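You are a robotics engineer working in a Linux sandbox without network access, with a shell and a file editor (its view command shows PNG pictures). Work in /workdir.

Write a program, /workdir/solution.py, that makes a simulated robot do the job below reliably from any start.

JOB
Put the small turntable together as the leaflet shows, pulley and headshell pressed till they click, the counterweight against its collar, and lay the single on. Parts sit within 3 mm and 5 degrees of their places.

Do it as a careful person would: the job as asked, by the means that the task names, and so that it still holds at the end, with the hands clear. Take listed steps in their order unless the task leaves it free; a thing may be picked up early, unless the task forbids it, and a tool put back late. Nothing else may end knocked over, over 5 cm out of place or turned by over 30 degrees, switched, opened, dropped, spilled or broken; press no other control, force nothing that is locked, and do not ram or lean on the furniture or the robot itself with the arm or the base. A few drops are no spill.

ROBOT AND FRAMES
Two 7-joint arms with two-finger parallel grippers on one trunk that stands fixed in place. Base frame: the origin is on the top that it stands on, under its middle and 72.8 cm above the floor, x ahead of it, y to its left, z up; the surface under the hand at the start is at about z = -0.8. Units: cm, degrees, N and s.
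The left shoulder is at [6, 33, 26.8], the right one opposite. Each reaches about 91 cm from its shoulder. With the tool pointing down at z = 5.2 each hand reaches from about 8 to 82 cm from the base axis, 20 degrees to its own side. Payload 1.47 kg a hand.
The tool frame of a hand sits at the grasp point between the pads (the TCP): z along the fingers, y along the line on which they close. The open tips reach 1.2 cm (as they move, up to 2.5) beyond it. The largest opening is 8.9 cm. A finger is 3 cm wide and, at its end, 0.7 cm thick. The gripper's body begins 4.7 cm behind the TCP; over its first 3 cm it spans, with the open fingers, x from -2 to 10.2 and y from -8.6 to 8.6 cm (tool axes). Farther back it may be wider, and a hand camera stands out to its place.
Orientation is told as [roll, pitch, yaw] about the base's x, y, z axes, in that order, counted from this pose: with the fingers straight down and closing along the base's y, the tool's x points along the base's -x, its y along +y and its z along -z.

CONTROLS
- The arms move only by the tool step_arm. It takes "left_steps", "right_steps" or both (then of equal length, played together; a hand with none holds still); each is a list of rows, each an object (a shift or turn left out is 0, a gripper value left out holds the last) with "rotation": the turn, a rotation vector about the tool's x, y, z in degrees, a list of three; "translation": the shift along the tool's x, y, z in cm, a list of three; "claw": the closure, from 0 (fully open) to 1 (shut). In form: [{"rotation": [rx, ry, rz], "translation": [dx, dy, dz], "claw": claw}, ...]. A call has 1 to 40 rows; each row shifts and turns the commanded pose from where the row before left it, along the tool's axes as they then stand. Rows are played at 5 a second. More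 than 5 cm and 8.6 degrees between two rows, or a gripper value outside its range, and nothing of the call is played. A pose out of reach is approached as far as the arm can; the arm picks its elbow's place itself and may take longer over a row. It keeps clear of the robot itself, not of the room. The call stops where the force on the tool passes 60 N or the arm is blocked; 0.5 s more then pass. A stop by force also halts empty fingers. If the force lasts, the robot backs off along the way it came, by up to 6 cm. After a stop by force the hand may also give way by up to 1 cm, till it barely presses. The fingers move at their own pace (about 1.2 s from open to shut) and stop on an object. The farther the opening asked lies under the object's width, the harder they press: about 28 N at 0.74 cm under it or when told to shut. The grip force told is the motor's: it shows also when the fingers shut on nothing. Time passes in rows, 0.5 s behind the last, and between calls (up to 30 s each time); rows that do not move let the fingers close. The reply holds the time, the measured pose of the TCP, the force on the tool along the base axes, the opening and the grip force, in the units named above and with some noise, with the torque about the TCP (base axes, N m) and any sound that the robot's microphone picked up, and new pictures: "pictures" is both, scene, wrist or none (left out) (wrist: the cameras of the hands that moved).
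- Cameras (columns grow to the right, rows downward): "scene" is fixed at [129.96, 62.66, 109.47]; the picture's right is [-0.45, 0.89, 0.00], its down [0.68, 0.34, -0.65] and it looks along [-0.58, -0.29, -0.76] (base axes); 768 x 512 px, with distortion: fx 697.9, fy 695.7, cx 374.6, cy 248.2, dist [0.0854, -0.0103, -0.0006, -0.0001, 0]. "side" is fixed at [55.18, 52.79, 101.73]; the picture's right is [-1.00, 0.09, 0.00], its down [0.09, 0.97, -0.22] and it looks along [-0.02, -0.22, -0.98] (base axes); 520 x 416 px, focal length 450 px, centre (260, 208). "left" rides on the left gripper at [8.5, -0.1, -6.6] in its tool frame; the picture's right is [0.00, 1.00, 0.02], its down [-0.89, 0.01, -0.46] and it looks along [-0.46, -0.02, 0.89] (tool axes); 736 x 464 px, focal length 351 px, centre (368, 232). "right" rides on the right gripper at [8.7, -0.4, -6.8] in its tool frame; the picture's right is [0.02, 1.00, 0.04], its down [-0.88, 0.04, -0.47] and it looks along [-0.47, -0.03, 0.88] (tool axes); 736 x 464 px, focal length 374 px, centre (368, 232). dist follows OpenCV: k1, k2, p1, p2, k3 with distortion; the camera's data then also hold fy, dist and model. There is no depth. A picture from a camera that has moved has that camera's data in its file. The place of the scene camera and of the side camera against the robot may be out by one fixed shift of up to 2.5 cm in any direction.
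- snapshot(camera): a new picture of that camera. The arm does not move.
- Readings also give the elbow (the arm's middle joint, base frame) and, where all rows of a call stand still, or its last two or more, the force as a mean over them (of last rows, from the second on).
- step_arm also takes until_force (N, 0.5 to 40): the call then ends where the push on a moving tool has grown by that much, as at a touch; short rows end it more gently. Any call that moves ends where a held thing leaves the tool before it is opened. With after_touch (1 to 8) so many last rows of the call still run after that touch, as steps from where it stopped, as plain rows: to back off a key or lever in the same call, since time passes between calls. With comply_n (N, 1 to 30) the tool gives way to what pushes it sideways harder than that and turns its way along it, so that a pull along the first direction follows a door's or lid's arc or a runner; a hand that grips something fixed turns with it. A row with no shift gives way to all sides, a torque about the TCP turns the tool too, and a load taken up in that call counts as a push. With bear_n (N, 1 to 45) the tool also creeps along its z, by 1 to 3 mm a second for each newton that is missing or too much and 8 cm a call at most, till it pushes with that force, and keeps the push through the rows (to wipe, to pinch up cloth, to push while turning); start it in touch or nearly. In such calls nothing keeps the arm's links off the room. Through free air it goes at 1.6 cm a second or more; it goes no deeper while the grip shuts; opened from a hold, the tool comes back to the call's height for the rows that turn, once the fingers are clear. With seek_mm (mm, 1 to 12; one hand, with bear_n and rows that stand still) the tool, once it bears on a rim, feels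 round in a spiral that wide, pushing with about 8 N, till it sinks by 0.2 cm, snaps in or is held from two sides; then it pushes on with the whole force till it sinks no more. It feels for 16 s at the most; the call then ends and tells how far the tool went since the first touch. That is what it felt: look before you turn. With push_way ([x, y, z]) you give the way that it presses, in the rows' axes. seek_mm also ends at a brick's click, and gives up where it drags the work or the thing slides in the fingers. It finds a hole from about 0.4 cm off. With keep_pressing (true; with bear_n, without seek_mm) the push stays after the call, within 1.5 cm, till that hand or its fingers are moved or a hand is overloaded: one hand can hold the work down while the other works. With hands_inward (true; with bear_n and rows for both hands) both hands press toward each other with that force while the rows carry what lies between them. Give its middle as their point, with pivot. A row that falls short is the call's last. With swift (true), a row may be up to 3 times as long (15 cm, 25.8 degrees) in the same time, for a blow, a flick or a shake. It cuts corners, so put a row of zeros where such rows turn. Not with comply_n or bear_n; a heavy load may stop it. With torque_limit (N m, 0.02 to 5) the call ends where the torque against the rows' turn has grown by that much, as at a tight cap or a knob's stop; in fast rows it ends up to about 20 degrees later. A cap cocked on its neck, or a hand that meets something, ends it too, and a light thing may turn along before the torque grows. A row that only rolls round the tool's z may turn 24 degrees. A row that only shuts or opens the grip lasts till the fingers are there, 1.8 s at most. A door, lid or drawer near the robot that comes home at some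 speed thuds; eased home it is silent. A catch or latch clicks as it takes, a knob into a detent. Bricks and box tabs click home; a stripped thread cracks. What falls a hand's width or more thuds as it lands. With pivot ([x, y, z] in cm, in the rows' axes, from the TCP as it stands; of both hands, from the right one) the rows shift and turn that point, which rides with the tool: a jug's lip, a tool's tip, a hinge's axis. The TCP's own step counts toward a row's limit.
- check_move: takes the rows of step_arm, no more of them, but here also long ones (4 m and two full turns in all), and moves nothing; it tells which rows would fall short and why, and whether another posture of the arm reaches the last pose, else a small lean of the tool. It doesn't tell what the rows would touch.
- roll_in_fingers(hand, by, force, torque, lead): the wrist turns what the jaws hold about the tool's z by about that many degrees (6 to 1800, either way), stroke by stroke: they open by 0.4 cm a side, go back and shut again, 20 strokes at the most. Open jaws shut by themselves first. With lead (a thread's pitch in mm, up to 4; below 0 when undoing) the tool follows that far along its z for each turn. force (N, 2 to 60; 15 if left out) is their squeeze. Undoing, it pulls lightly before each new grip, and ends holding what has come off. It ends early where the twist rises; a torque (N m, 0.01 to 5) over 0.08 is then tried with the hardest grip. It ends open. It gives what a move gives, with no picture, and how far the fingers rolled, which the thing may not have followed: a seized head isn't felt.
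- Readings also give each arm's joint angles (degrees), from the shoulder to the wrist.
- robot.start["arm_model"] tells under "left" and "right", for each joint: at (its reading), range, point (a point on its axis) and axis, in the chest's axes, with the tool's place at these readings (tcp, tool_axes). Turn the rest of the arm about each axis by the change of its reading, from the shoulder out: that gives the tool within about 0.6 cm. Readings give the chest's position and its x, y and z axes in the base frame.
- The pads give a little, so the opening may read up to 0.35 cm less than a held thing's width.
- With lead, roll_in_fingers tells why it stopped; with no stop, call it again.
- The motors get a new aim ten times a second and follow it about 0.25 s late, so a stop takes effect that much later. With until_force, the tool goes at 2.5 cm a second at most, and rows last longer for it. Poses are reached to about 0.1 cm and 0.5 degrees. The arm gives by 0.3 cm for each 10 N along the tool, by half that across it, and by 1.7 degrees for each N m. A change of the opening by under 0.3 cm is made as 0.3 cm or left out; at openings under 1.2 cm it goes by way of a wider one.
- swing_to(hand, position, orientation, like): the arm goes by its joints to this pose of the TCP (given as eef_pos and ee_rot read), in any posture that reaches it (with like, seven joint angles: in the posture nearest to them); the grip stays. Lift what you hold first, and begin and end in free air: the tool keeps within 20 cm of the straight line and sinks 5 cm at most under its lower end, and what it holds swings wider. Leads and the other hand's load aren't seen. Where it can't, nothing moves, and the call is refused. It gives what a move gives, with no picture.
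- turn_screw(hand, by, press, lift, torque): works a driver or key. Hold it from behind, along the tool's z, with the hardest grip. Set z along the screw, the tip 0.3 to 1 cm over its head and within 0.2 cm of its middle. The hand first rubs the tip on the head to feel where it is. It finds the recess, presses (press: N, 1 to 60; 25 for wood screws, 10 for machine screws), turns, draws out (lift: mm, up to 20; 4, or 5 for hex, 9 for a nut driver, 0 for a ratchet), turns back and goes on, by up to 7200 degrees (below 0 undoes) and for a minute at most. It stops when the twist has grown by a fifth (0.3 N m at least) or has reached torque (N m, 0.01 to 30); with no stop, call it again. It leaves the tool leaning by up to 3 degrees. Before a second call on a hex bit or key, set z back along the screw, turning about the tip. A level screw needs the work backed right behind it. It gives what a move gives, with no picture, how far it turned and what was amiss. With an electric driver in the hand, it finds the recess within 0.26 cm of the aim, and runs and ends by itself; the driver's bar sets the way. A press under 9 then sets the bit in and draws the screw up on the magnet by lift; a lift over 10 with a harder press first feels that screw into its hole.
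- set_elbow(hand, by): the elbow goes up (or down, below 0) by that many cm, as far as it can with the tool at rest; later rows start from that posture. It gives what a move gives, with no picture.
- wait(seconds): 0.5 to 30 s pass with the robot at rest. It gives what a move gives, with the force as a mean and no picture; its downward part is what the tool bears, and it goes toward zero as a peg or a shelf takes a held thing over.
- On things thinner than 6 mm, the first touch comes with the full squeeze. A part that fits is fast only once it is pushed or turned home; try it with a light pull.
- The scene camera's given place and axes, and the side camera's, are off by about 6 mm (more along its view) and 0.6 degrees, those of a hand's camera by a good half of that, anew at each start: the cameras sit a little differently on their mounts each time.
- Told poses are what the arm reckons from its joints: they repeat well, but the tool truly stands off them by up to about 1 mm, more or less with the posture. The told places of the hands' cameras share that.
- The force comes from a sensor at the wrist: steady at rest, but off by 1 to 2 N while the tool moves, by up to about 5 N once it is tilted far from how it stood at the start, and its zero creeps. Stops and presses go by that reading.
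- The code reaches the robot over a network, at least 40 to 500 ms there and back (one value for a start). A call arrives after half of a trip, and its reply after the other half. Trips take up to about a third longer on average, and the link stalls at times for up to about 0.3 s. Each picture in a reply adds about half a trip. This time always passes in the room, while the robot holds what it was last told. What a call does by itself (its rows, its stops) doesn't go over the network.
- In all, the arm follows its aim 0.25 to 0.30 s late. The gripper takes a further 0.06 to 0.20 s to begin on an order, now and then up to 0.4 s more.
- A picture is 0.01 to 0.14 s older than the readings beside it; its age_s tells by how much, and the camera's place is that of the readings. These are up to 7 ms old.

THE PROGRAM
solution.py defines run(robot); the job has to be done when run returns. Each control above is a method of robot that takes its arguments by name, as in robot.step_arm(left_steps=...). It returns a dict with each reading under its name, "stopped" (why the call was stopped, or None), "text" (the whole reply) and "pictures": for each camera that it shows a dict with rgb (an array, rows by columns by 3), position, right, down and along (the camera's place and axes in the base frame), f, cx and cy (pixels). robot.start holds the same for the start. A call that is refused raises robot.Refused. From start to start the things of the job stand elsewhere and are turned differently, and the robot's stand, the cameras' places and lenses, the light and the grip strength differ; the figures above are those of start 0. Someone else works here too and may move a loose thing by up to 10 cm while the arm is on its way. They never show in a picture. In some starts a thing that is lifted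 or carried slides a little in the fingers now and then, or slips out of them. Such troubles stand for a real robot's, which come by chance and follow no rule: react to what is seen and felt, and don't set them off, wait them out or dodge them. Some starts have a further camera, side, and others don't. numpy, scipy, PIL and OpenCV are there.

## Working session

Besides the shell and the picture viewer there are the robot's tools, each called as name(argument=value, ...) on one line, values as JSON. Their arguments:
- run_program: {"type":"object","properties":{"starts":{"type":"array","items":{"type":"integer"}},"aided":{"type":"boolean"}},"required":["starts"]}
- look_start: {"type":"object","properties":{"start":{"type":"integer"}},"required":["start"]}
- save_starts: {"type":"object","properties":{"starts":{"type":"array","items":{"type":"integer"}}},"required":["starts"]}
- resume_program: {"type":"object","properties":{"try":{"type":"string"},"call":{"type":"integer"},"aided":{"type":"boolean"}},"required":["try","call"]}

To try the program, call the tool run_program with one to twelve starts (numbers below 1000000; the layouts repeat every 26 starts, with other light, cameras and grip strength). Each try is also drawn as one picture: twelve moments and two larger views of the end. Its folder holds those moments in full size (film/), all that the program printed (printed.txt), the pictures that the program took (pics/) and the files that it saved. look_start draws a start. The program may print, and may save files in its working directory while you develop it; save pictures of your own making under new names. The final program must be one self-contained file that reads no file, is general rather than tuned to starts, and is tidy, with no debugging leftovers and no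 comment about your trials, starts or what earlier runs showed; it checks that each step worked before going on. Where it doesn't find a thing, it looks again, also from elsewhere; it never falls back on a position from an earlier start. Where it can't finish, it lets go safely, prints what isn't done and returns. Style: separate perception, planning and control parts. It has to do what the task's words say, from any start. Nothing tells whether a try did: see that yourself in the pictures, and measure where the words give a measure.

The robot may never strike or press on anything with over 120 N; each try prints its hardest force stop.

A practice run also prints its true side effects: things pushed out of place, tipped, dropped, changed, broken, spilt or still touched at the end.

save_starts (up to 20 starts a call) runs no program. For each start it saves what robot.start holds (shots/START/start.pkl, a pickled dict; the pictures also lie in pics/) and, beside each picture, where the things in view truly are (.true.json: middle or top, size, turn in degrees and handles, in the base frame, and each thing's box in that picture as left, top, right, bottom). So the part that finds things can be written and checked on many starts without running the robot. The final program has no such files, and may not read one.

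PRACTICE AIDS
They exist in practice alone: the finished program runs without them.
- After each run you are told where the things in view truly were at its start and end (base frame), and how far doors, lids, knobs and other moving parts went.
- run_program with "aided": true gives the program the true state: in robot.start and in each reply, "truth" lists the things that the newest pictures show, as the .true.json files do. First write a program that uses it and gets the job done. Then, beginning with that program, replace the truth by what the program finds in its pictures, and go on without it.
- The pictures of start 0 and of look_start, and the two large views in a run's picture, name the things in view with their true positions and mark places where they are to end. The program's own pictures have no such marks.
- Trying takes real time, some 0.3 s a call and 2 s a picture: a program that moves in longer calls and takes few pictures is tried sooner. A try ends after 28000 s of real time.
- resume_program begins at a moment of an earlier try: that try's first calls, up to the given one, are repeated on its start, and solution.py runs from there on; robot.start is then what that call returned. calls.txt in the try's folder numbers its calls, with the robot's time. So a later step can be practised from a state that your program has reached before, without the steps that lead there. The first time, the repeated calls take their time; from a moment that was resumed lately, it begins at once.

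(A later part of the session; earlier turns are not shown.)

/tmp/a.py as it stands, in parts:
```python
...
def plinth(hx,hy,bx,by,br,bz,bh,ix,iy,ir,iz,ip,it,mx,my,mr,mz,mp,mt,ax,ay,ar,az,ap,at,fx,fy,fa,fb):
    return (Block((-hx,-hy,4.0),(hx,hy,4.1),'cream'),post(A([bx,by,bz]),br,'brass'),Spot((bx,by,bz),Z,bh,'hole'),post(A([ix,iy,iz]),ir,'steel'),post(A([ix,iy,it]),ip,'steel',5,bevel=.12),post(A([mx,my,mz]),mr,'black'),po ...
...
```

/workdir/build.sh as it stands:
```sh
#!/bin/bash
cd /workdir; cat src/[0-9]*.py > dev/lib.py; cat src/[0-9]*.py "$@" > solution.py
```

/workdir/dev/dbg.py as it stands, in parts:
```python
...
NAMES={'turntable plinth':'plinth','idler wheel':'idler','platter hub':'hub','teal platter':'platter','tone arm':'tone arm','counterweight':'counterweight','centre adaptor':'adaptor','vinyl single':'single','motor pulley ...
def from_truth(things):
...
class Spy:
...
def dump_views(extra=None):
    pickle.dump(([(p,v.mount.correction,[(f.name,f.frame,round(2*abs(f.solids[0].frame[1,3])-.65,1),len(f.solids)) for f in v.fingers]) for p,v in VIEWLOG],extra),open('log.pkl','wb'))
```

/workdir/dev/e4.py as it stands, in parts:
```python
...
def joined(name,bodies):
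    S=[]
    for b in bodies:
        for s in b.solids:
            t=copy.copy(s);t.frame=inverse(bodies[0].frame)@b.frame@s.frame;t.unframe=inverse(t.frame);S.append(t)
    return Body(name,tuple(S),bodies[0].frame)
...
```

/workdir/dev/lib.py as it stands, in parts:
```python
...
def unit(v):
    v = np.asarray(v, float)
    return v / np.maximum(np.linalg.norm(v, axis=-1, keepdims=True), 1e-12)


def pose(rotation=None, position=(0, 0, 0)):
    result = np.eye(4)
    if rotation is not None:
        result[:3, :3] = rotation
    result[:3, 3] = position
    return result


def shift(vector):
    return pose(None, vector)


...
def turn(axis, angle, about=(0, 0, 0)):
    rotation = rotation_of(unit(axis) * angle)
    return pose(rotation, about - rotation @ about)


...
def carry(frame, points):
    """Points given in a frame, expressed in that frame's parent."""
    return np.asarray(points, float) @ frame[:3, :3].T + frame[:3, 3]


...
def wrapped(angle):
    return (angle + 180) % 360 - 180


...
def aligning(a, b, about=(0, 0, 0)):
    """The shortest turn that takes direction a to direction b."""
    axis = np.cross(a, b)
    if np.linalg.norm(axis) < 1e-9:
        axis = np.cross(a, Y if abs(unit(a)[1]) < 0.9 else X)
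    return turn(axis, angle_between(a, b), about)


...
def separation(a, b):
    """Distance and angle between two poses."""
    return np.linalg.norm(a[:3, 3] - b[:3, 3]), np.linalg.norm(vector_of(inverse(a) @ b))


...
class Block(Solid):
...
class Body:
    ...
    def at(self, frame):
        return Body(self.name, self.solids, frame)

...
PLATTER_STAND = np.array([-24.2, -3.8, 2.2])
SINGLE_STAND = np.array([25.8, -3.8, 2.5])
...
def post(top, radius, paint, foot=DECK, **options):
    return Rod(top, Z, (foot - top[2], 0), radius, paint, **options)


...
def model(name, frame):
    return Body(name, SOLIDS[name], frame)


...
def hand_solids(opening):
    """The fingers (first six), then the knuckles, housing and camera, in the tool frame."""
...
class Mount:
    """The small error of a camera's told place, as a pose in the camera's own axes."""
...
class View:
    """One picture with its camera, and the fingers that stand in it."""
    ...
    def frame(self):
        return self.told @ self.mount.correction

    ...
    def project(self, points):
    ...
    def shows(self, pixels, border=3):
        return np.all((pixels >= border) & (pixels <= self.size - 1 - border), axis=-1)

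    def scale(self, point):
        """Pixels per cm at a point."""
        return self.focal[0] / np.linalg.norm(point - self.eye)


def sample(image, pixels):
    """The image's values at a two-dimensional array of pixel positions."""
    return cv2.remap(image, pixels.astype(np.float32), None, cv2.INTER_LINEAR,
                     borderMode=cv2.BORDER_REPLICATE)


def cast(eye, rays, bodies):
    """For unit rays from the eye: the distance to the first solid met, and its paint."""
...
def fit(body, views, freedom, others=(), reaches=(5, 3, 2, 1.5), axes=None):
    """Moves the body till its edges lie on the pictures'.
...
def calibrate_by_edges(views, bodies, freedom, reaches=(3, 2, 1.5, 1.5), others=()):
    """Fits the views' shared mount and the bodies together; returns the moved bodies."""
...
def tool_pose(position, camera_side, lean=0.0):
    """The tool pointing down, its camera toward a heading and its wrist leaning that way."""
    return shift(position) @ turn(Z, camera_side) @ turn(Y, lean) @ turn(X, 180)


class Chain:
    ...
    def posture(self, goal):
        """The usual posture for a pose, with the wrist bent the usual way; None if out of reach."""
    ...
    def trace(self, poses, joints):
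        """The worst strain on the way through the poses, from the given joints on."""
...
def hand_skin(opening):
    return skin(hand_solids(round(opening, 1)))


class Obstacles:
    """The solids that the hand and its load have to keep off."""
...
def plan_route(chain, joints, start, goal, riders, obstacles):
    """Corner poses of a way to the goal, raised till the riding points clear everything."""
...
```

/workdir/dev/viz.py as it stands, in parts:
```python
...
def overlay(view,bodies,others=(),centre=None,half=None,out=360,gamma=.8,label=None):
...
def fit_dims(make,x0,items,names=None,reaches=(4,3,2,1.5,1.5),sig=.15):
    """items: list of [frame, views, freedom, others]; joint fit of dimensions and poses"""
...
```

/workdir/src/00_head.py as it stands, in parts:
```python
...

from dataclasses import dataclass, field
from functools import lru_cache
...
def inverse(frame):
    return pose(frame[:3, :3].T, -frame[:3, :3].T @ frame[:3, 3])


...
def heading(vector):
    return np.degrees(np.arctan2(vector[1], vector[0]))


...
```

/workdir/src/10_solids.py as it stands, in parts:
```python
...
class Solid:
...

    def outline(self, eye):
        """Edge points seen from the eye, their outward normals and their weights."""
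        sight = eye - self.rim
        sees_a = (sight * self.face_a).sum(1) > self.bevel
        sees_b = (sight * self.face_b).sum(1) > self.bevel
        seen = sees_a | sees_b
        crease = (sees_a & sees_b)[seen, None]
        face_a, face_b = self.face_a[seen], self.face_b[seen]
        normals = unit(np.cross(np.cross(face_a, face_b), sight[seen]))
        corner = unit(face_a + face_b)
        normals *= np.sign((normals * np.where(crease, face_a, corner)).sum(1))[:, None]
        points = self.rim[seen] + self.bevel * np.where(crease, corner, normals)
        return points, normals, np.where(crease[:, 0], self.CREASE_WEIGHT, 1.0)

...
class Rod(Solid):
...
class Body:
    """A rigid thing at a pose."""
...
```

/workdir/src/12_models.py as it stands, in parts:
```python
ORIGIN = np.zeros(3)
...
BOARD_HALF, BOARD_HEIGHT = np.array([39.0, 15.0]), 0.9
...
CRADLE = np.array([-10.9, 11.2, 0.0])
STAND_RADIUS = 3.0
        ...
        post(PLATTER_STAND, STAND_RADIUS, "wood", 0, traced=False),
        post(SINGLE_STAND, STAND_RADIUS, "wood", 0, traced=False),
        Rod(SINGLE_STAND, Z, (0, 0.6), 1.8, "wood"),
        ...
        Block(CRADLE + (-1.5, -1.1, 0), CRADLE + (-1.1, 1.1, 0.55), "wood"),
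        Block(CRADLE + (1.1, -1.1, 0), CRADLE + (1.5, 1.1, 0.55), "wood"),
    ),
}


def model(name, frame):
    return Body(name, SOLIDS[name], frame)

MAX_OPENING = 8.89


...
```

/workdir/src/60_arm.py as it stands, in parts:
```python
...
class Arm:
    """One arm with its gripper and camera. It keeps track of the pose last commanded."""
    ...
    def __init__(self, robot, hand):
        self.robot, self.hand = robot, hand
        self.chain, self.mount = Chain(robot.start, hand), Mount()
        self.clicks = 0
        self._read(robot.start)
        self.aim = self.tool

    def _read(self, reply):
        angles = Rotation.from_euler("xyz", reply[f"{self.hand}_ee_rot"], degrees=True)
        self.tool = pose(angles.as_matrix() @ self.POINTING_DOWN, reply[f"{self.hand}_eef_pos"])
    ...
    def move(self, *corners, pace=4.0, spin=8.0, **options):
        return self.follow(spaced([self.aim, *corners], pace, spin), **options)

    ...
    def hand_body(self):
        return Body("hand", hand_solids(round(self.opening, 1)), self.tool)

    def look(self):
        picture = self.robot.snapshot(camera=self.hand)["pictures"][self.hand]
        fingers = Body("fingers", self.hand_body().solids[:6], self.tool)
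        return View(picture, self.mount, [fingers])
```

View /workdir/runs/007_start1/film.png

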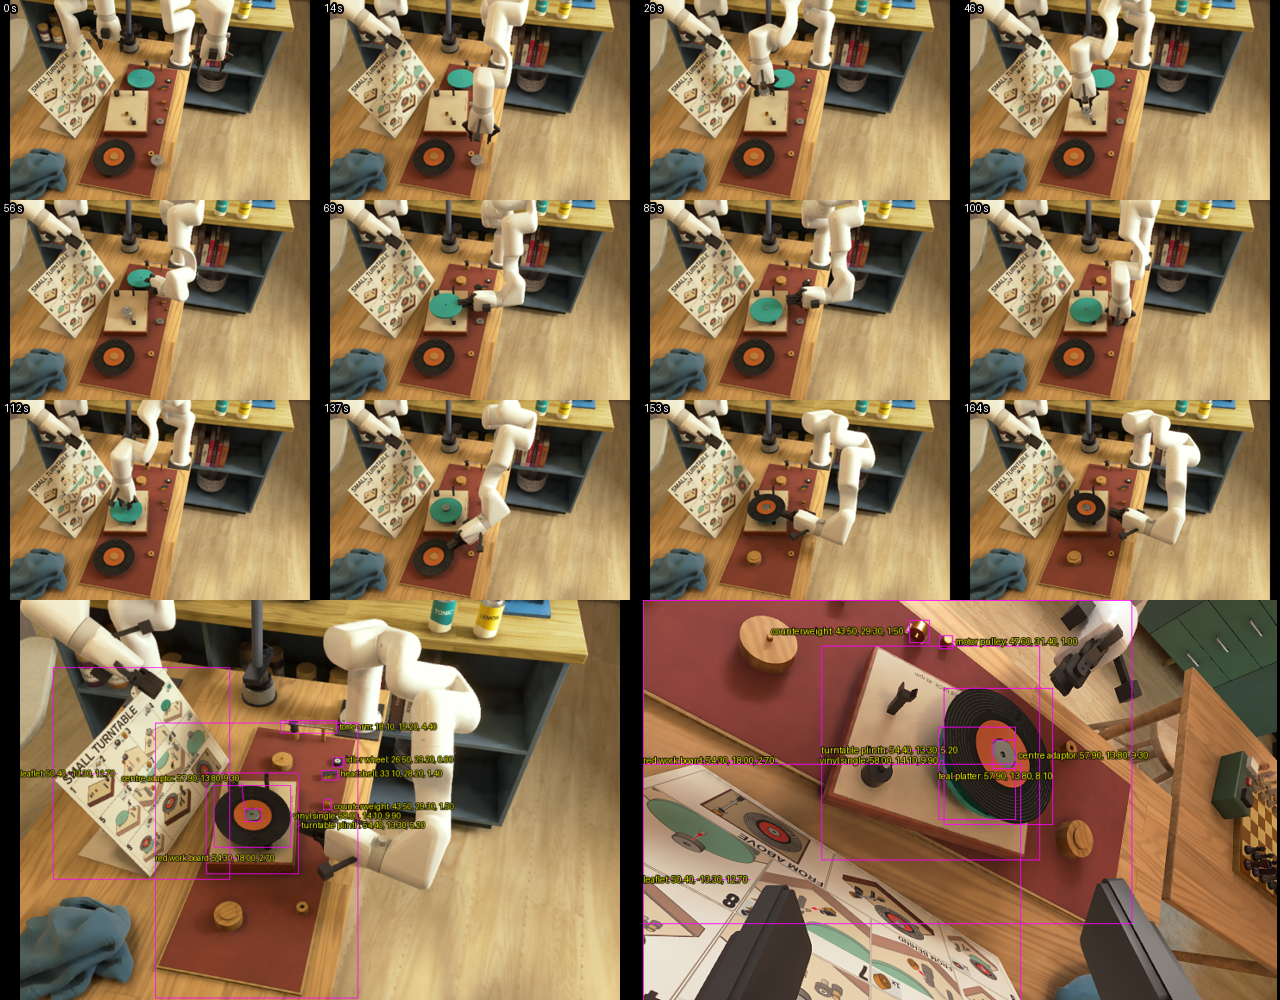

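save_starts(starts=[26,27,28,29,30,31,32,33,34,35,36,37,38,52,55,57,58,59,61,63])

```text
shots/26: start.pkl, pics/000_scene.true.json, pics/000_right.true.json, pics/000_left.true.json, pics/000_side.true.json
shots/27: start.pkl, pics/000_scene.true.json, pics/000_right.true.json, pics/000_left.true.json, pics/000_side.true.json
shots/28: start.pkl, pics/000_scene.true.json, pics/000_right.true.json, pics/000_left.true.json, pics/000_side.true.json
shots/29: start.pkl, pics/000_scene.true.json, pics/000_right.true.json, pics/000_left.true.json, pics/000_side.true.json
shots/30: start.pkl, pics/000_scene.true.json, pics/000_right.true.json, pics/000_left.true.json, pics/000_side.true.json
shots/31: start.pkl, pics/000_scene.true.json, pics/000_right.true.json, pics/000_left.true.json, pics/000_side.true.json
shots/32: start.pkl, pics/000_scene.true.json, pics/000_right.true.json, pics/000_left.true.json, pics/000_side.true.json
shots/33: start.pkl, pics/000_scene.true.json, pics/000_right.true.json, pics/000_left.true.json, pics/000_side.true.json
shots/34: start.pkl, pics/000_scene.true.json, pics/000_right.true.json, pics/000_left.true.json, pics/000_side.true.json
shots/35: start.pkl, pics/000_scene.true.json, pics/000_right.true.json, pics/000_left.true.json, pics/000_side.true.json
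shots/36: start.pkl, pics/000_scene.true.json, pics/000_right.true.json, pics/000_left.true.json, pics/000_side.true.json
shots/37: start.pkl, pics/000_scene.true.json, pics/000_right.true.json, pics/000_left.true.json, pics/000_side.true.json
shots/38: start.pkl, pics/000_scene.true.json, pics/000_right.true.json, pics/000_left.true.json, pics/000_side.true.json
shots/52: start.pkl, pics/000_scene.true.json, pics/000_right.true.json, pics/000_left.true.json, pics/000_side.true.json
shots/55: start.pkl, pics/000_scene.true.json, pics/000_right.true.json, pics/000_left.true.json, pics/000_side.true.json
shots/57: start.pkl, pics/000_scene.true.json, pics/000_right.true.json, pics/000_left.true.json, pics/000_side.true.json
shots/58: start.pkl, pics/000_scene.true.json, pics/000_right.true.json, pics/000_left.true.json, pics/000_side.true.json
shots/59: start.pkl, pics/000_scene.true.json, pics/000_right.true.json, pics/000_left.true.json, pics/000_side.true.json
shots/61: start.pkl, pics/000_scene.true.json, pics/000_right.true.json, pics/000_left.true.json, pics/000_side.true.json
shots/63: start.pkl, pics/000_scene.true.json, pics/000_right.true.json, pics/000_left.true.json, pics/000_side.true.json
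```

```bash
cd /workdir && cat > dev/off.py <<'EOF'
import sys;sys.path.insert(0,'/workdir/dev')
from lib import *
import pickle,json,glob,time
from viz import overlay,fit_dims
from rect import tile,rect
exec(open('/workdir/dev/dbg.py').read().split('VIEWLOG=[]')[0])
STARTS=sorted(int(p.split('/')[-2]) for p in glob.glob('/workdir/shots/*/start.pkl'))
def truth(s):
    T={}
    for f in glob.glob(f'/workdir/shots/{s}/pics/*.true.json'):
        for t in json.load(open(f))['things']: T[t['name']]=t
    return T
def load(s):
    return pickle.load(open(f'/workdir/shots/{s}/start.pkl','rb')),from_truth(truth(s).values())
EOF
cat > /tmp/c1.py <<'EOF'
exec(open('/workdir/dev/off.py').read())
for s in (1,27,6,32,58,7,33,59):
    T=truth(s);print(s,[(NAMES.get(k,k)[:5],t['centre'],t['yaw'],t['tilt']) for k,t in T.items() if NAMES.get(k) in('plinth','hub','idler','pulley','board')],T['platter hub']['size'],T['turntable plinth']['size'])
S={}
for s in STARTS:
    d,B=load(s)
    for cam in ('scene','left'):
        v=View(d['pictures'][cam],Mount())
        if cam=='scene':
            calibrate_by_edges([v],[B[k] for k in('plinth','platter','single','board')],np.zeros(6),(14,10,6,4,2))
        for name,paint,pts in (('board','red',[(x,y,0) for x in range(-30,38,4) for y in (7,13)]),('plinth','cream',[(x,y,4.2) for x in (-11,0,3,6) for y in(-7,4,7)]),('platter','teal',[(x,y,1) for x in (-4,0,4) for y in(-3,3)]),('single','orange',[(x,y,.2) for x in (-2.2,2.2) for y in(-2.2,2.2)]),('single','black',[(x,y,.2) for x in (-4.5,4.5) for y in(-4.5,4.5)]),('board','table',[(x,17.5,-.9) for x in range(-20,38,4)])):
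            p=v.project(carry(B[name].frame,pts));p=p[v.shows(p)]
            if len(p)>=max(3,len(pts)//3):
                c=np.median(sample(v.smooth,p[None])[0],0);S.setdefault((cam,paint),[]).append(cv2.cvtColor((c/255).astype(np.float32)[None,None],cv2.COLOR_RGB2HSV)[0,0])
for k,a in sorted(S.items(),key=lambda x:x[0][::-1]):
    a=np.array(a);a[:,0]=(a[:,0]+90)%360-90;print(k,len(a),*[np.percentile(a[:,i],[0,10,50,90,100]) for i in range(3)])
print([('side' in load(s)[0]['pictures']) for s in STARTS])
EOF
python3 /tmp/c1.py
```

```text
1 [('plint', [54.4, 13.3, 5.2], -170.0, 0), ('idler', [26.5, 29.2, 0.8], 129.0, 0), ('hub', [78.4, 32.4, 2.9], 0.0, 0), ('pulle', [47.6, 31.4, 1.0], -2.0, 0), ('board', [54.3, 18.0, 2.7], 180.0, 0)] [5.2, 5.2, 5.2] [27.0, 20.0, 9.8]
27 [('plint', [54.4, 13.3, 5.2], -170.0, 0), ('idler', [26.5, 29.2, 0.8], 129.0, 0), ('hub', [78.4, 32.3, 2.9], 0.0, 0), ('pulle', [47.6, 31.4, 1.0], -2.0, 0), ('board', [54.3, 18.0, 2.7], 180.0, 0)] [5.2, 5.2, 5.2] [27.0, 20.0, 9.8]
6 [('plint', [55.1, 10.8, 5.3], 174.0, 0), ('idler', [57.2, 30.0, 0.9], -36.0, 0), ('hub', [77.5, 31.2, 2.1], 142.0, 55), ('pulle', [48.9, 29.9, 1.1], 99.0, 0), ('board', [56.7, 16.2, 2.7], 178.0, 0)] [5.2, 5.2, 5.2] [27.0, 20.0, 9.8]
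32 [('plint', [55.1, 10.8, 5.3], 174.0, 0), ('idler', [57.2, 30.0, 0.9], -36.0, 0), ('hub', [77.5, 31.2, 2.1], 142.0, 55), ('pulle', [48.9, 29.9, 1.1], 99.0, 0), ('board', [56.7, 16.2, 2.7], 178.0, 0)] [5.2, 5.2, 5.2] [27.0, 20.0, 9.8]
58 [('plint', [55.1, 10.8, 5.3], 174.0, 0), ('idler', [57.2, 30.0, 0.9], -36.0, 0), ('hub', [77.4, 33.0, 2.1], -178.0, 90), ('pulle', [48.9, 29.9, 1.1], 99.0, 0), ('board', [56.7, 16.2, 2.7], 178.0, 0)] [5.2, 5.2, 5.2] [27.0, 20.0, 9.8]
7 [('plint', [56.4, 17.7, 4.9], 178.0, 0), ('idler', [57.1, 37.2, 0.1], 81.0, 21), ('hub', [64.0, 31.5, 2.6], -123.0, 0), ('pulle', [50.3, 31.9, 0.7], 150.0, 0), ('board', [57.9, 21.5, 2.4], 179.0, 0)] [5.2, 5.2, 5.2] [27.0, 20.0, 9.8]
33 [('plint', [56.4, 17.7, 4.9], 178.0, 0), ('idler', [57.0, 37.1, 0.2], 79.0, 24), ('hub', [64.0, 31.5, 2.6], -123.0, 0), ('pulle', [50.3, 31.9, 0.7], 150.0, 0), ('board', [57.9, 21.5, 2.4], 179.0, 0)] [5.2, 5.2, 5.2] [27.0, 20.0, 9.8]
59 [('plint', [56.4, 17.7, 4.9], 178.0, 0), ('idler', [57.0, 37.1, 0.2], 79.0, 24), ('hub', [63.9, 31.5, 2.6], -123.0, 0), ('pulle', [50.3, 31.9, 0.7], 150.0, 0), ('board', [57.9, 21.5, 2.4], 179.0, 0)] [5.2, 5.2, 5.2] [27.0, 20.0, 9.8]
('left', 'black') 25 [  8.84  15.39  25.01  36.95 148.06] [0.06 0.09 0.24 0.31 0.47] [0.12 0.14 0.19 0.28 0.32]
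('scene', 'black') 33 [ 6.2  10.7  24.34 36.38 45.9 ] [0.03 0.17 0.25 0.33 0.44] [0.16 0.18 0.24 0.3  0.36]
('left', 'cream') 32 [25.93 27.92 41.84 60.01 69.45] [0.07 0.15 0.23 0.3  0.35] [0.71 0.74 0.84 0.99 1.  ]
('scene', 'cream') 33 [ 22.75  29.82  39.44  55.97 103.03] [0.04 0.14 0.25 0.32 0.4 ] [0.74 0.78 0.85 0.98 1.  ]
('left', 'orange') 27 [ 4.05 12.6  18.14 31.84 58.85] [0.14 0.19 0.29 0.67 0.74] [0.12 0.14 0.23 0.75 0.82]
('scene', 'orange') 33 [ 4.17  7.9  14.86 20.6  21.92] [0.5  0.58 0.69 0.76 0.81] [0.31 0.68 0.83 0.97 1.  ]
('left', 'red') 33 [-3.72 -0.59  7.27 16.11 23.33] [0.42 0.44 0.53 0.6  0.66] [0.38 0.4  0.48 0.6  0.9 ]
('scene', 'red') 33 [-9.94 -4.49  8.94 14.79 20.86] [0.37 0.44 0.54 0.61 0.67] [0.4  0.43 0.51 0.63 0.67]
('left', 'table') 33 [23.06 23.58 31.92 41.56 49.47] [0.36 0.4  0.47 0.53 0.64] [0.48 0.64 0.79 0.92 1.  ]
('scene', 'table') 33 [21.39 25.53 32.03 41.33 55.74] [0.26 0.36 0.47 0.55 0.6 ] [0.48 0.67 0.79 0.93 1.  ]
('left', 'teal') 12 [150.07 152.31 169.1  178.22 190.54] [0.39 0.41 0.49 0.58 0.62] [0.42 0.43 0.57 0.62 0.65]
('scene', 'teal') 33 [151.61 159.22 166.45 180.3  185.13] [0.25 0.4  0.48 0.57 0.61] [0.43 0.44 0.56 0.67 0.71]
[True, True, True, True, True, True, True, True, True, True, True, True, True, True, True, True, True, True, True, True, True, True, True, True, True, True, True, True, True, True, True, True, True]
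```

```bash
cd /workdir && python3 - <<'EOF'
import re
p='src/10_solids.py';s=open(p).read()
s=s.replace('''    def outline(self, eye):
        """Edge points seen from the eye, their outward normals and their weights."""
''','''    def moved(self, frame):
        twin = copy(self)
        twin.frame, twin.unframe = frame @ self.frame, self.unframe @ inverse(frame)
        return twin

    def outline(self, eye):
        """Edge points seen from the eye, their outward normals and their weights."""
''')
s+='''def joined(bodies):
    """The bodies as one, with the first one's name and frame."""
    base = inverse(bodies[0].frame)
    solids = tuple(solid.moved(base @ body.frame) for body in bodies for solid in body.solids)
    return Body(bodies[0].name, solids, bodies[0].frame)


'''
open(p,'w').write(s)
p='src/00_head.py';s=open(p).read()
s=s.replace("from dataclasses","from copy import copy\nfrom dataclasses")
open(p,'w').write(s)
EOF
cat >> dev/off.py <<'EOF'
def views_of(run,mount=None):
    f=glob.glob(f'/workdir/runs/{run}*/log.pkl')[0];V,extra=pickle.load(open(f,'rb'));out=[]
    for p,c,fs in V:
        m=mount or Mount()
        if not mount: m.correction=c
        if not isinstance(p['rgb'],np.ndarray) or p['rgb'].ndim<3: p['rgb']=cv2.imdecode(np.asarray(p['rgb']),1)
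        out.append(View(p,m,[Body(n,hand_solids(o)[:k],fr) if n in('fingers','hand') else model(n,fr) for n,fr,o,k in fs]))
    return out,extra
EOF
cat > /tmp/s1.py <<'EOF'
exec(open('/workdir/dev/off.py').read())
V,_=views_of('007');d,B=load(1);v=V[-1]
b=fit(B['board'],[v],(.5,.5,.3,0,0,2),[B['plinth']]);print(b.position,heading(b.frame[:3,0]))
def mk(r1,h,rp,r2):
    return (post(PLATTER_STAND,r1,'wood',0),Rod(PLATTER_STAND,Z,(0,h),rp,'wood'),post(SINGLE_STAND,r2,'wood',0),Rod(SINGLE_STAND,Z,(0,.6),1.8,'wood'))
it=[[b.frame,[v],np.array((.3,.3,0,0,0,1)),[]]]
x=fit_dims(mk,[3,1.2,.3,2.5],it,sig=.5)
o=Body('x',mk(*x),it[0][0])
ims=[overlay(v,[o],centre=carry(o.frame,c),half=5,out=300) for c in (PLATTER_STAND,SINGLE_STAND)]
ims+=[cv2.resize(V[i].rgb[...,::-1],None,fx=.64,fy=.64) for i in (-5,)]
cv2.imwrite('/tmp/m.png',np.hstack([i[:296] for i in ims]))
EOF
./build.sh dev/dbg.py dev/e4.py; python3 /tmp/s1.py
```

```text
[54.26 17.89  0.28] -0.3552710992966502
{'r1': 2.785, 'h': 1.228, 'rp': 0.299, 'r2': 2.911} med 0.3
```

View /tmp/m.png

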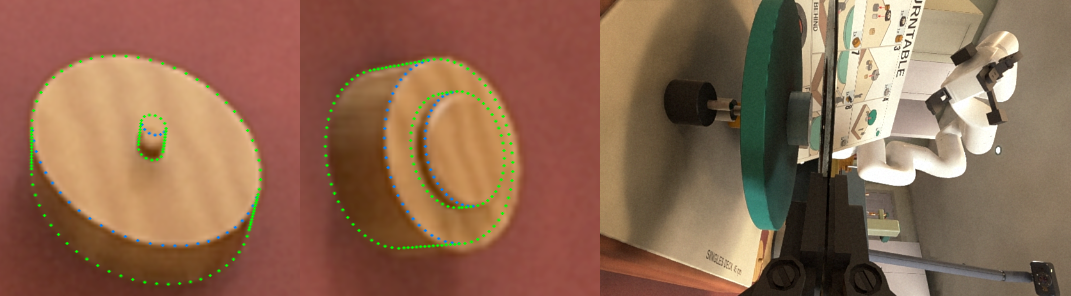

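```bash
cd /workdir && python3 - <<'EOF'
p='src/12_models.py';s=open(p).read()
s=s.replace('''        post(SINGLE_STAND, STAND_RADIUS''','''        Rod(PLATTER_STAND, Z, (0, 0.8), 0.3, "wood", traced=False),
        post(SINGLE_STAND, STAND_RADIUS''')
s=s.replace('''        Block(CRADLE + (1.1, -1.1, 0), CRADLE + (1.5, 1.1, 0.55), "wood"),
    ),
''','''        Block(CRADLE + (1.1, -1.1, 0), CRADLE + (1.5, 1.1, 0.55), "wood"),
    ),
    "table": (Block((-70, -70, -5), (60, 40, -BOARD_HEIGHT), "wood", traced=False),),
    "leaflet": (Block((-45, -12, 0), (40, 0, 30), "white", traced=False,
                      frame=shift((0, -17, -BOARD_HEIGHT)) @ turn(X, 24)),),
''')
s=s.replace('''MAX_OPENING = 8.89
''','''class Scene:
    """What is known of the things: their poses, and which parts are on the plinth."""

    def __init__(self):
        self.bodies, self.assembled = {}, ["plinth"]

    def __getitem__(self, name):
        return self.bodies[name]

    def __contains__(self, name):
        return name in self.bodies

    def put(self, *bodies):
        for body in bodies:
            self.bodies[body.name] = body
            if body.name == "board":
                self.put(model("table", body.frame), model("leaflet", body.frame))

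    def forget(self, name):
        self.bodies.pop(name, None)

    def others(self, *names):
        return [body for name, body in self.bodies.items() if name not in names]

    def assembly(self):
        return joined([self[name] for name in self.assembled])

    def move_assembly(self, frame):
        change = frame @ inverse(self["plinth"].frame)
        self.put(*(self[name].at(change @ self[name].frame) for name in self.assembled))


MAX_OPENING = 8.89
''')
open(p,'w').write(s)
EOF
cat > src/30_search.py <<'EOF'
# ======================================================================================
# Perception: finding things
# ======================================================================================

COLOURS = {"red": (128, 68, 59), "cream": (217, 199, 165), "teal": (74, 143, 129),
           "orange": (212, 102, 66), "black": (56, 48, 43), "wood": (200, 156, 106),
           "brass": (170, 115, 40), "steel": (160, 140, 120), "hole": (40, 32, 25)}


def hues(rgb):
    """Red against green, green against blue, and brightness, on a log scale."""
    return (np.log(rgb + 15) @ [[1, 0, 0.2], [-1, 0.5, 0.2], [0, -0.5, 0.1]]).astype(np.float32)


def level_grid(centre, half, spacing):
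    steps = np.arange(-round(half / spacing), round(half / spacing) + 1) * spacing
    return centre + steps[None, :, None] * X + steps[:, None, None] * Y


def top_view(views, grid):
    """The colours that the views show at the points of a grid."""
    total, count = np.full(grid.shape, 1.2), np.full((*grid.shape[:2], 1), 0.01)
    for view in views:
        pixels = view.project(grid)
        seen = view.shows(pixels)[..., None]
        total, count = total + seen * sample(view.smooth, pixels), count + seen
    return total / count


def match_from_above(body, views, centre, reach, spacing, yaws):
    """The level pose at which a large body's colours fit the views best, and how well."""
    top = body.solids[0]
    grid = level_grid(ORIGIN, top.reach + 2, spacing)
    _, paints = cast(1000 * Z, unit(grid.reshape(-1, 3) - 1000 * Z), [body.at(pose())])
    ground = COLOURS["wood" if top.paint == "red" else "red"]
    pattern = hues(np.array([COLOURS.get(p, ground) for p in paints]).reshape(grid.shape))
    margin = np.ones((2 * round(1.5 / spacing) + 1,) * 2)
    mask = cv2.dilate((paints != "").reshape(grid.shape[:2]).astype(np.uint8), margin)
    field_grid = level_grid(centre + (top.frame[2, 3] + top.half[2]) * Z, reach + top.reach, spacing)
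    seen, middle, best = hues(top_view(views, field_grid)), len(grid) // 2, (None, -1.0)
    for yaw in yaws:
        spin = cv2.getRotationMatrix2D((middle, middle), -float(yaw), 1)
        turned, turned_mask = (cv2.warpAffine(image, spin, mask.shape, flags=cv2.INTER_NEAREST)
                               for image in (pattern, mask))
        scores = cv2.matchTemplate(seen, turned, cv2.TM_CCOEFF_NORMED, mask=turned_mask)
        scores = np.where(np.abs(scores) <= 1, scores, 0)
        row, column = np.unravel_index(scores.argmax(), scores.shape)
        if scores[row, column] > best[1]:
            x, y, _ = field_grid[row + middle, column + middle]
            best = body.at(shift((x, y, centre[2])) @ turn(Z, yaw)), scores[row, column]
    return best


def find_board(views, centre, reach):
    """The board, told by its colour and by the discs and the deck that it carries."""
    deck = Body("deck", (Block((-9, -10, 0), (7, 2, 0.5), "cream"),))
    laden = joined([model("board", pose()), model("platter", shift(PLATTER_STAND)),
                    model("single", shift(SINGLE_STAND)), deck])
    found, _ = match_from_above(laden, views, centre, reach, 1.5, range(0, 360, 8))
    yaws = heading(found.frame[:3, 0]) + np.arange(-7, 8)
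    found, score = match_from_above(laden, views, found.position, 8, 0.6, yaws)
    return model("board", found.frame), score


EOF
./build.sh; cat > /tmp/b1.py <<'EOF'
exec(open('/workdir/dev/off.py').read())
for s in STARTS:
    d,B=load(s);o=[]
    for cams in (('scene','side','left'),('scene','left'),('scene',)):
        t=time.time();b,sc=find_board([View(d['pictures'][c],Mount()) for c in cams],np.array([50,10,0.5]),50)
        o.append('%s %5.1f %.2f'%((b.position-B['board'].position)[:2].round(1),wrapped(heading(b.frame[:3,0])-heading(B['board'].frame[:3,0])),sc))
    print(s,' | '.join(o),round(time.time()-t,1))
EOF
python3 /tmp/b1.py
```

```text
0 [-0.8 -1.2]   1.0 0.57 | [-10.4   2.1]  13.0 0.56 | [-9.8  2.7]  14.0 0.57 0.6
1 [-2.8 -2.6]   0.0 0.67 | [-5.2 -2.9]   0.0 0.69 | [-4.9 -2.9]   0.0 0.70 0.6
2 [-0.5 -1.4]   0.0 0.67 | [-1.4 -2. ]  -2.0 0.63 | [-3.2 -2. ]   0.0 0.64 0.6
3 [ 0.5 -1.5]   1.0 0.69 | [ 1.1 -0.9]   2.0 0.63 | [ 0.5 -1.5]  11.0 0.61 0.6
4 [-0.5 -1.9]   0.0 0.59 | [-10.1  -0.7]  13.0 0.60 | [-10.1  -0.7]  13.0 0.58 0.6
5 [ 0.4 -0.9]   0.0 0.65 | [-2.  -3.6]  -1.0 0.59 | [-7.7  0.9]  13.0 0.59 0.6
6 [-1.6 -1.7]   1.0 0.59 | [-8.2  1.3]  12.0 0.55 | [-5.2 -2.9]   0.0 0.56 0.6
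7 [-0.4 -1.6]   1.0 0.70 | [-0.4 -1.6]   1.0 0.67 | [-0.4 -1.9]   1.0 0.70 0.6
8 [-0.2 -0.2]  -0.0 0.69 | [-1.7  0.7]  -0.0 0.65 | [-2.6  0.7]  -0.0 0.66 0.6
9 [-0.3 -0.2]   0.0 0.70 | [-0.3  0.1]   0.0 0.72 | [-0.3  0.1]  -1.0 0.72 0.6
10 [-0.4  0.2]   1.0 0.59 | [-7.9 -0.7]   4.0 0.54 | [-9.4  1.7]  12.0 0.52 0.6
11 [-1.9 -1.8]   1.0 0.67 | [-3.4 -2.1]   2.0 0.62 | [-3.7 -3.6]  -0.0 0.62 0.6
12 [-1.5 -1. ]  -1.0 0.67 | [-4.2 -1. ]   6.0 0.60 | [-2.7 -2.8]   1.0 0.62 0.6
26 [-0.8 -1.2]   0.0 0.67 | [-2.3 -0.3]   0.0 0.62 | [-2.9  0.3]   0.0 0.66 0.6
27 [-1.3 -0.5]   0.0 0.65 | [-8.5 -0.2]   4.0 0.58 | [-6.7 -1.4]   1.0 0.57 0.6
28 [-1.1 -1.4]   1.0 0.62 | [-2.3 -2.9]  -2.0 0.54 | [-2.6 -3.5]  -2.0 0.56 0.6
29 [-0.4 -0.6]   1.0 0.65 | [-2.2 -0.9]   2.0 0.60 | [-2.5 -0.9]   2.0 0.59 0.6
30 [-1.4 -1.9]   0.0 0.64 | [-3.5 -1.9]   0.0 0.62 | [-4.1 -1.9]   0.0 0.65 0.6
31 [-0.5 -1.5]   0.0 0.65 | [-0.5 -2.4]  -1.0 0.64 | [-2.  -3.9]  -1.0 0.64 0.6
32 [-2.2 -0.2]   0.0 0.64 | [-8.2 -0.2]   1.0 0.59 | [-6.4 -0.2]   0.0 0.58 0.6
33 [-2.2 -1.6]   1.0 0.58 | [-9.4  0.8]  13.0 0.59 | [-6.4 -3.4]   1.0 0.59 0.6
34 [-1.7 -0.2]  -0.0 0.62 | [-7.7  2.5]  12.0 0.55 | [-4.7 -2.3]  -1.0 0.55 0.6
35 [-2.4 -1.5]   1.0 0.61 | [-9.  -0.3]  10.0 0.57 | [-7.8 -2.1]   5.0 0.58 0.6
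36 [-2.2 -1. ]   0.0 0.65 | [-6.4 -0.1]   7.0 0.62 | [-4.3 -1.9]   1.0 0.63 0.6
37 [-1.6 -0.6]  -0.0 0.61 | [-8.8  0. ]   6.0 0.54 | [-5.8 -2.4]   0.0 0.53 0.6
38 [ 0.3 -0.4]   1.0 0.69 | [ 0.9 -1.6]  -1.0 0.68 | [ 0.3 -2.5]   0.0 0.66 0.6
52 [-3.2 -0.2]   0.0 0.62 | [-8.6  2.2]  11.0 0.57 | [-9.2  2.8]  13.0 0.58 0.6
55 [-1.  -1.2]   1.0 0.67 | [-5.2 -1.8]   3.0 0.61 | [-4.6 -2.1]   2.0 0.61 0.6
57 [-1.1 -1.5]   0.0 0.66 | [-2.6 -2.7]  -1.0 0.59 | [-4.1 -2.4]  -1.0 0.62 0.6
58 [-0.1 -0.2]   1.0 0.63 | [-4.6 -1.1]   3.0 0.57 | [-4.6 -1.7]   2.0 0.58 0.6
59 [-1.3 -0.1]   0.0 0.66 | [-4.9 -0.4]   2.0 0.58 | [-4.9 -0.4]   2.0 0.58 0.6
61 [ 0.6 -1.5]   0.0 0.55 | [-2.7 -1.2]   0.0 0.60 | [-4.2 -1.2]   0.0 0.62 0.6
63 [-0.7 -0.3]   1.0 0.65 | [-2.8  1.5]  -0.0 0.65 | [-3.1  1.5]  -0.0 0.65 0.6
```

```bash
cd /workdir && python3 - <<'EOF'
p='src/30_search.py';s=open(p).read()
s=s.replace('''def match_from_above(body, views, centre, reach, spacing, yaws):
    """The level pose at which a large body's colours fit the views best, and how well."""''','''def match_from_above(body, height, views, centre, reach, spacing, yaws):
    """The level pose at which a large body's colours, at a height, fit the views best."""''')
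s=s.replace("centre + (top.frame[2, 3] + top.half[2]) * Z","centre + height * Z")
s=s.replace("match_from_above(laden, views","match_from_above(laden, 3, views")
open(p,'w').write(s)
EOF
./build.sh; python3 /tmp/b1.py | awk 'NR%2==1'
```

```text
0 [-0.8 -0.3]   0.0 0.65 | [-3.8 -0.3]   0.0 0.61 | [-4.4 -0.6]   0.0 0.64 0.6
2 [-0.2  0.1]   1.0 0.71 | [-0.2 -0.2]  -1.0 0.69 | [-0.8 -0.5]   0.0 0.70 0.6
4 [-0.5 -1. ]   0.0 0.68 | [-2.9 -1.9]   0.0 0.64 | [-2.9 -1.9]   0.0 0.64 0.7
6 [-0.7 -0.8]   0.0 0.65 | [-1.  -0.8]  -1.0 0.63 | [-1.6 -0.8]   0.0 0.63 0.6
8 [0.4 0.7]  -0.0 0.76 | [0.4 0.7]  -1.0 0.73 | [0.4 0.7]  -1.0 0.73 0.6
10 [0.2 0.5]   0.0 0.68 | [-1.6  0.2]   3.0 0.56 | [-0.7 -0.4]   0.0 0.60 0.6
12 [-0.6 -0.4]   0.0 0.72 | [ 0.3 -1. ]   0.0 0.67 | [ 0.3 -0.7]   0.0 0.70 0.6
27 [-0.7  0.4]   0.0 0.72 | [-3.4  0.4]   1.0 0.65 | [-2.8  0.1]   0.0 0.65 0.6
29 [0.5 0.3]   1.0 0.70 | [0.5 0.3]   1.0 0.69 | [0.5 0.3]   1.0 0.67 0.6
31 [-0.5 -0.3]   0.0 0.73 | [-0.5 -0.3]   0.0 0.73 | [ 0.1 -1.5]  -1.0 0.71 0.6
33 [-1.  -0.1]   1.0 0.69 | [-2.8 -0.4]   2.0 0.64 | [-2.8 -1. ]   1.0 0.65 0.6
35 [-0.9 -0.3]   0.0 0.72 | [-1.2 -0.3]   0.0 0.68 | [-2.7 -1.2]   0.0 0.68 0.9
37 [-0.7  0.6]  -0.0 0.68 | [-1.9 -0.3]   0.0 0.62 | [-2.2  0. ]  -0.0 0.61 0.6
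52 [-1.7  0.4]   0.0 0.72 | [-2.3  0.7]   0.0 0.66 | [-2.3  1. ]   0.0 0.63 0.6
57 [-0.5 -0.6]   0.0 0.74 | [-0.5  0. ]   0.0 0.70 | [-0.5  0. ]  -1.0 0.70 0.6
59 [-0.4  0.5]   0.0 0.72 | [-1.   0.5]   0.0 0.64 | [-0.4  1.4]   1.0 0.63 0.6
63 [0.8 0.3]   1.0 0.70 | [-0.7  1.5]  -0.0 0.71 | [-0.7  2.1]  -0.0 0.70 0.6
```

```bash
cd /workdir && cat > src/42_views.py <<'EOF'
def cheapest(options, further_cost):
    """The best of (cost, option) pairs once the further cost is added; None if none will do."""
    best, best_cost = None, np.inf
    for cost, option in sorted(options, key=lambda pair: pair[0]):
        if cost > best_cost - 0.1:
            break
        cost += further_cost(option)
        if cost < best_cost:
            best, best_cost = option, cost
    return best


def aimed(camera, tool, target, distance, raised=8):
    """The tool shifted till its camera sees the target, some degrees over the picture's middle."""
    return shift(target - carry(tool @ camera @ turn(X, raised), distance * Z)) @ tool


def pose_cost(chain, obstacles, poses, opening):
    """How awkward it is for the hand to pass through the poses."""
    crowding = obstacles.crowding(hand_skin(opening), poses)
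    joints = chain.posture(poses[0]) if crowding < np.inf else None
    if joints is None:
        return np.inf
    return crowding + chain.trace(poses, joints) + (joints[6] / 200) ** 2


def plan_viewpoint(chain, camera, obstacles, target, distance, side, lean):
    """A tool pose that looks at the target, as near to the wished side and lean as is easy."""
    outward = np.cross(target - chain.shoulder, Z)
    options = [((swing / 45) ** 2 + (tilt / 30) ** 2,
                aimed(camera, turn(outward, tilt) @ tool_pose(ORIGIN, side + swing, lean),
                      target, distance))
               for swing, tilt in product(range(-180, 180, 30), range(-30, 61, 15))]
    return cheapest(options, lambda tool: 3 * pose_cost(chain, obstacles, [tool], MAX_OPENING))


def plan_lookout(chain, camera, joints, obstacles, eye, target):
    """A tool pose whose camera watches the target from a point, at any roll."""
    facing = shift(eye) @ aligning(Z, target - eye)

    def effort(tool):
        cost = pose_cost(chain, obstacles, [tool], MAX_OPENING)
        return cost if cost == np.inf else cost + np.abs(chain.posture(tool) - joints).sum() / 200

    return cheapest([(0, facing @ turn(Z, roll) @ turn(X, -8) @ inverse(camera))
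                     for roll in range(0, 360, 15)], effort)


EOF
python3 - <<'EOF'
p='/workdir/src/60_arm.py';s=open(p).read()
s=s.replace('''        self.aim = self.tool

    def _read''','''        self.aim = self.tool
        self.camera = inverse(self.tool) @ View(robot.start["pictures"][hand], self.mount).told

    def _read''')
open(p,'w').write(s)
p='/workdir/dev/dbg.py';s=open(p).read()
s=s.replace("pickle.dump(([(p,v","pickle.dump(([({**p,'rgb':cv2.imencode('.png',np.ascontiguousarray(p['rgb']))[1]},v")
open(p,'w').write(s)
EOF
cat > dev/e5.py <<'EOF'
SURVEY=((-27,4,0,-10),(-10,10,0,-10),(8,10,0,-15),(26,10,0,-25),(26,7,110,0),(9,7,90,0),(-9,7,90,5),(-26,7,70,0))
def main(robot):
    L=Arm(robot,'left');R=Arm(robot,'right');S=Scene()
    P=robot.start['pictures']
    b,sc=find_board([View(P[c],Mount()) for c in P if c!='right'],np.array([50,10,0.]),50);S.put(b)
    R.move(shift(14*Z)@R.tool)
    g=plan_lookout(R.chain,R.camera,R.joints,Obstacles(S.others()),carry(b.frame,(-14,-26,43)),carry(b.frame,(0,-3,6)))
    R.swing(g,R.chain.posture(g))
    obs=Obstacles([*S.others(),R.hand_body(),Body('x',(Block((-40,-16,0),(40,22,11),'red'),),b.frame)])
    for x,y,side,lean in SURVEY:
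        g=plan_viewpoint(L.chain,L.camera,obs,carry(b.frame,(x,y,0)),31,side,lean)
        r=plan_route(L.chain,L.joints,L.aim,g,hand_skin(L.opening),obs)
        if r is None or abs(L.joints[2])>20: L.swing(g,L.chain.posture(g))
        else: L.move(*r[1:])
        print(np.round(separation(g,L.tool),2))
        L.look()
    R.look()
def run(robot):
    robot=Spy(robot)
    try: main(robot)
    finally: dump_views()
EOF
./build.sh dev/dbg.py dev/e5.py
```

```text
(no output)
```

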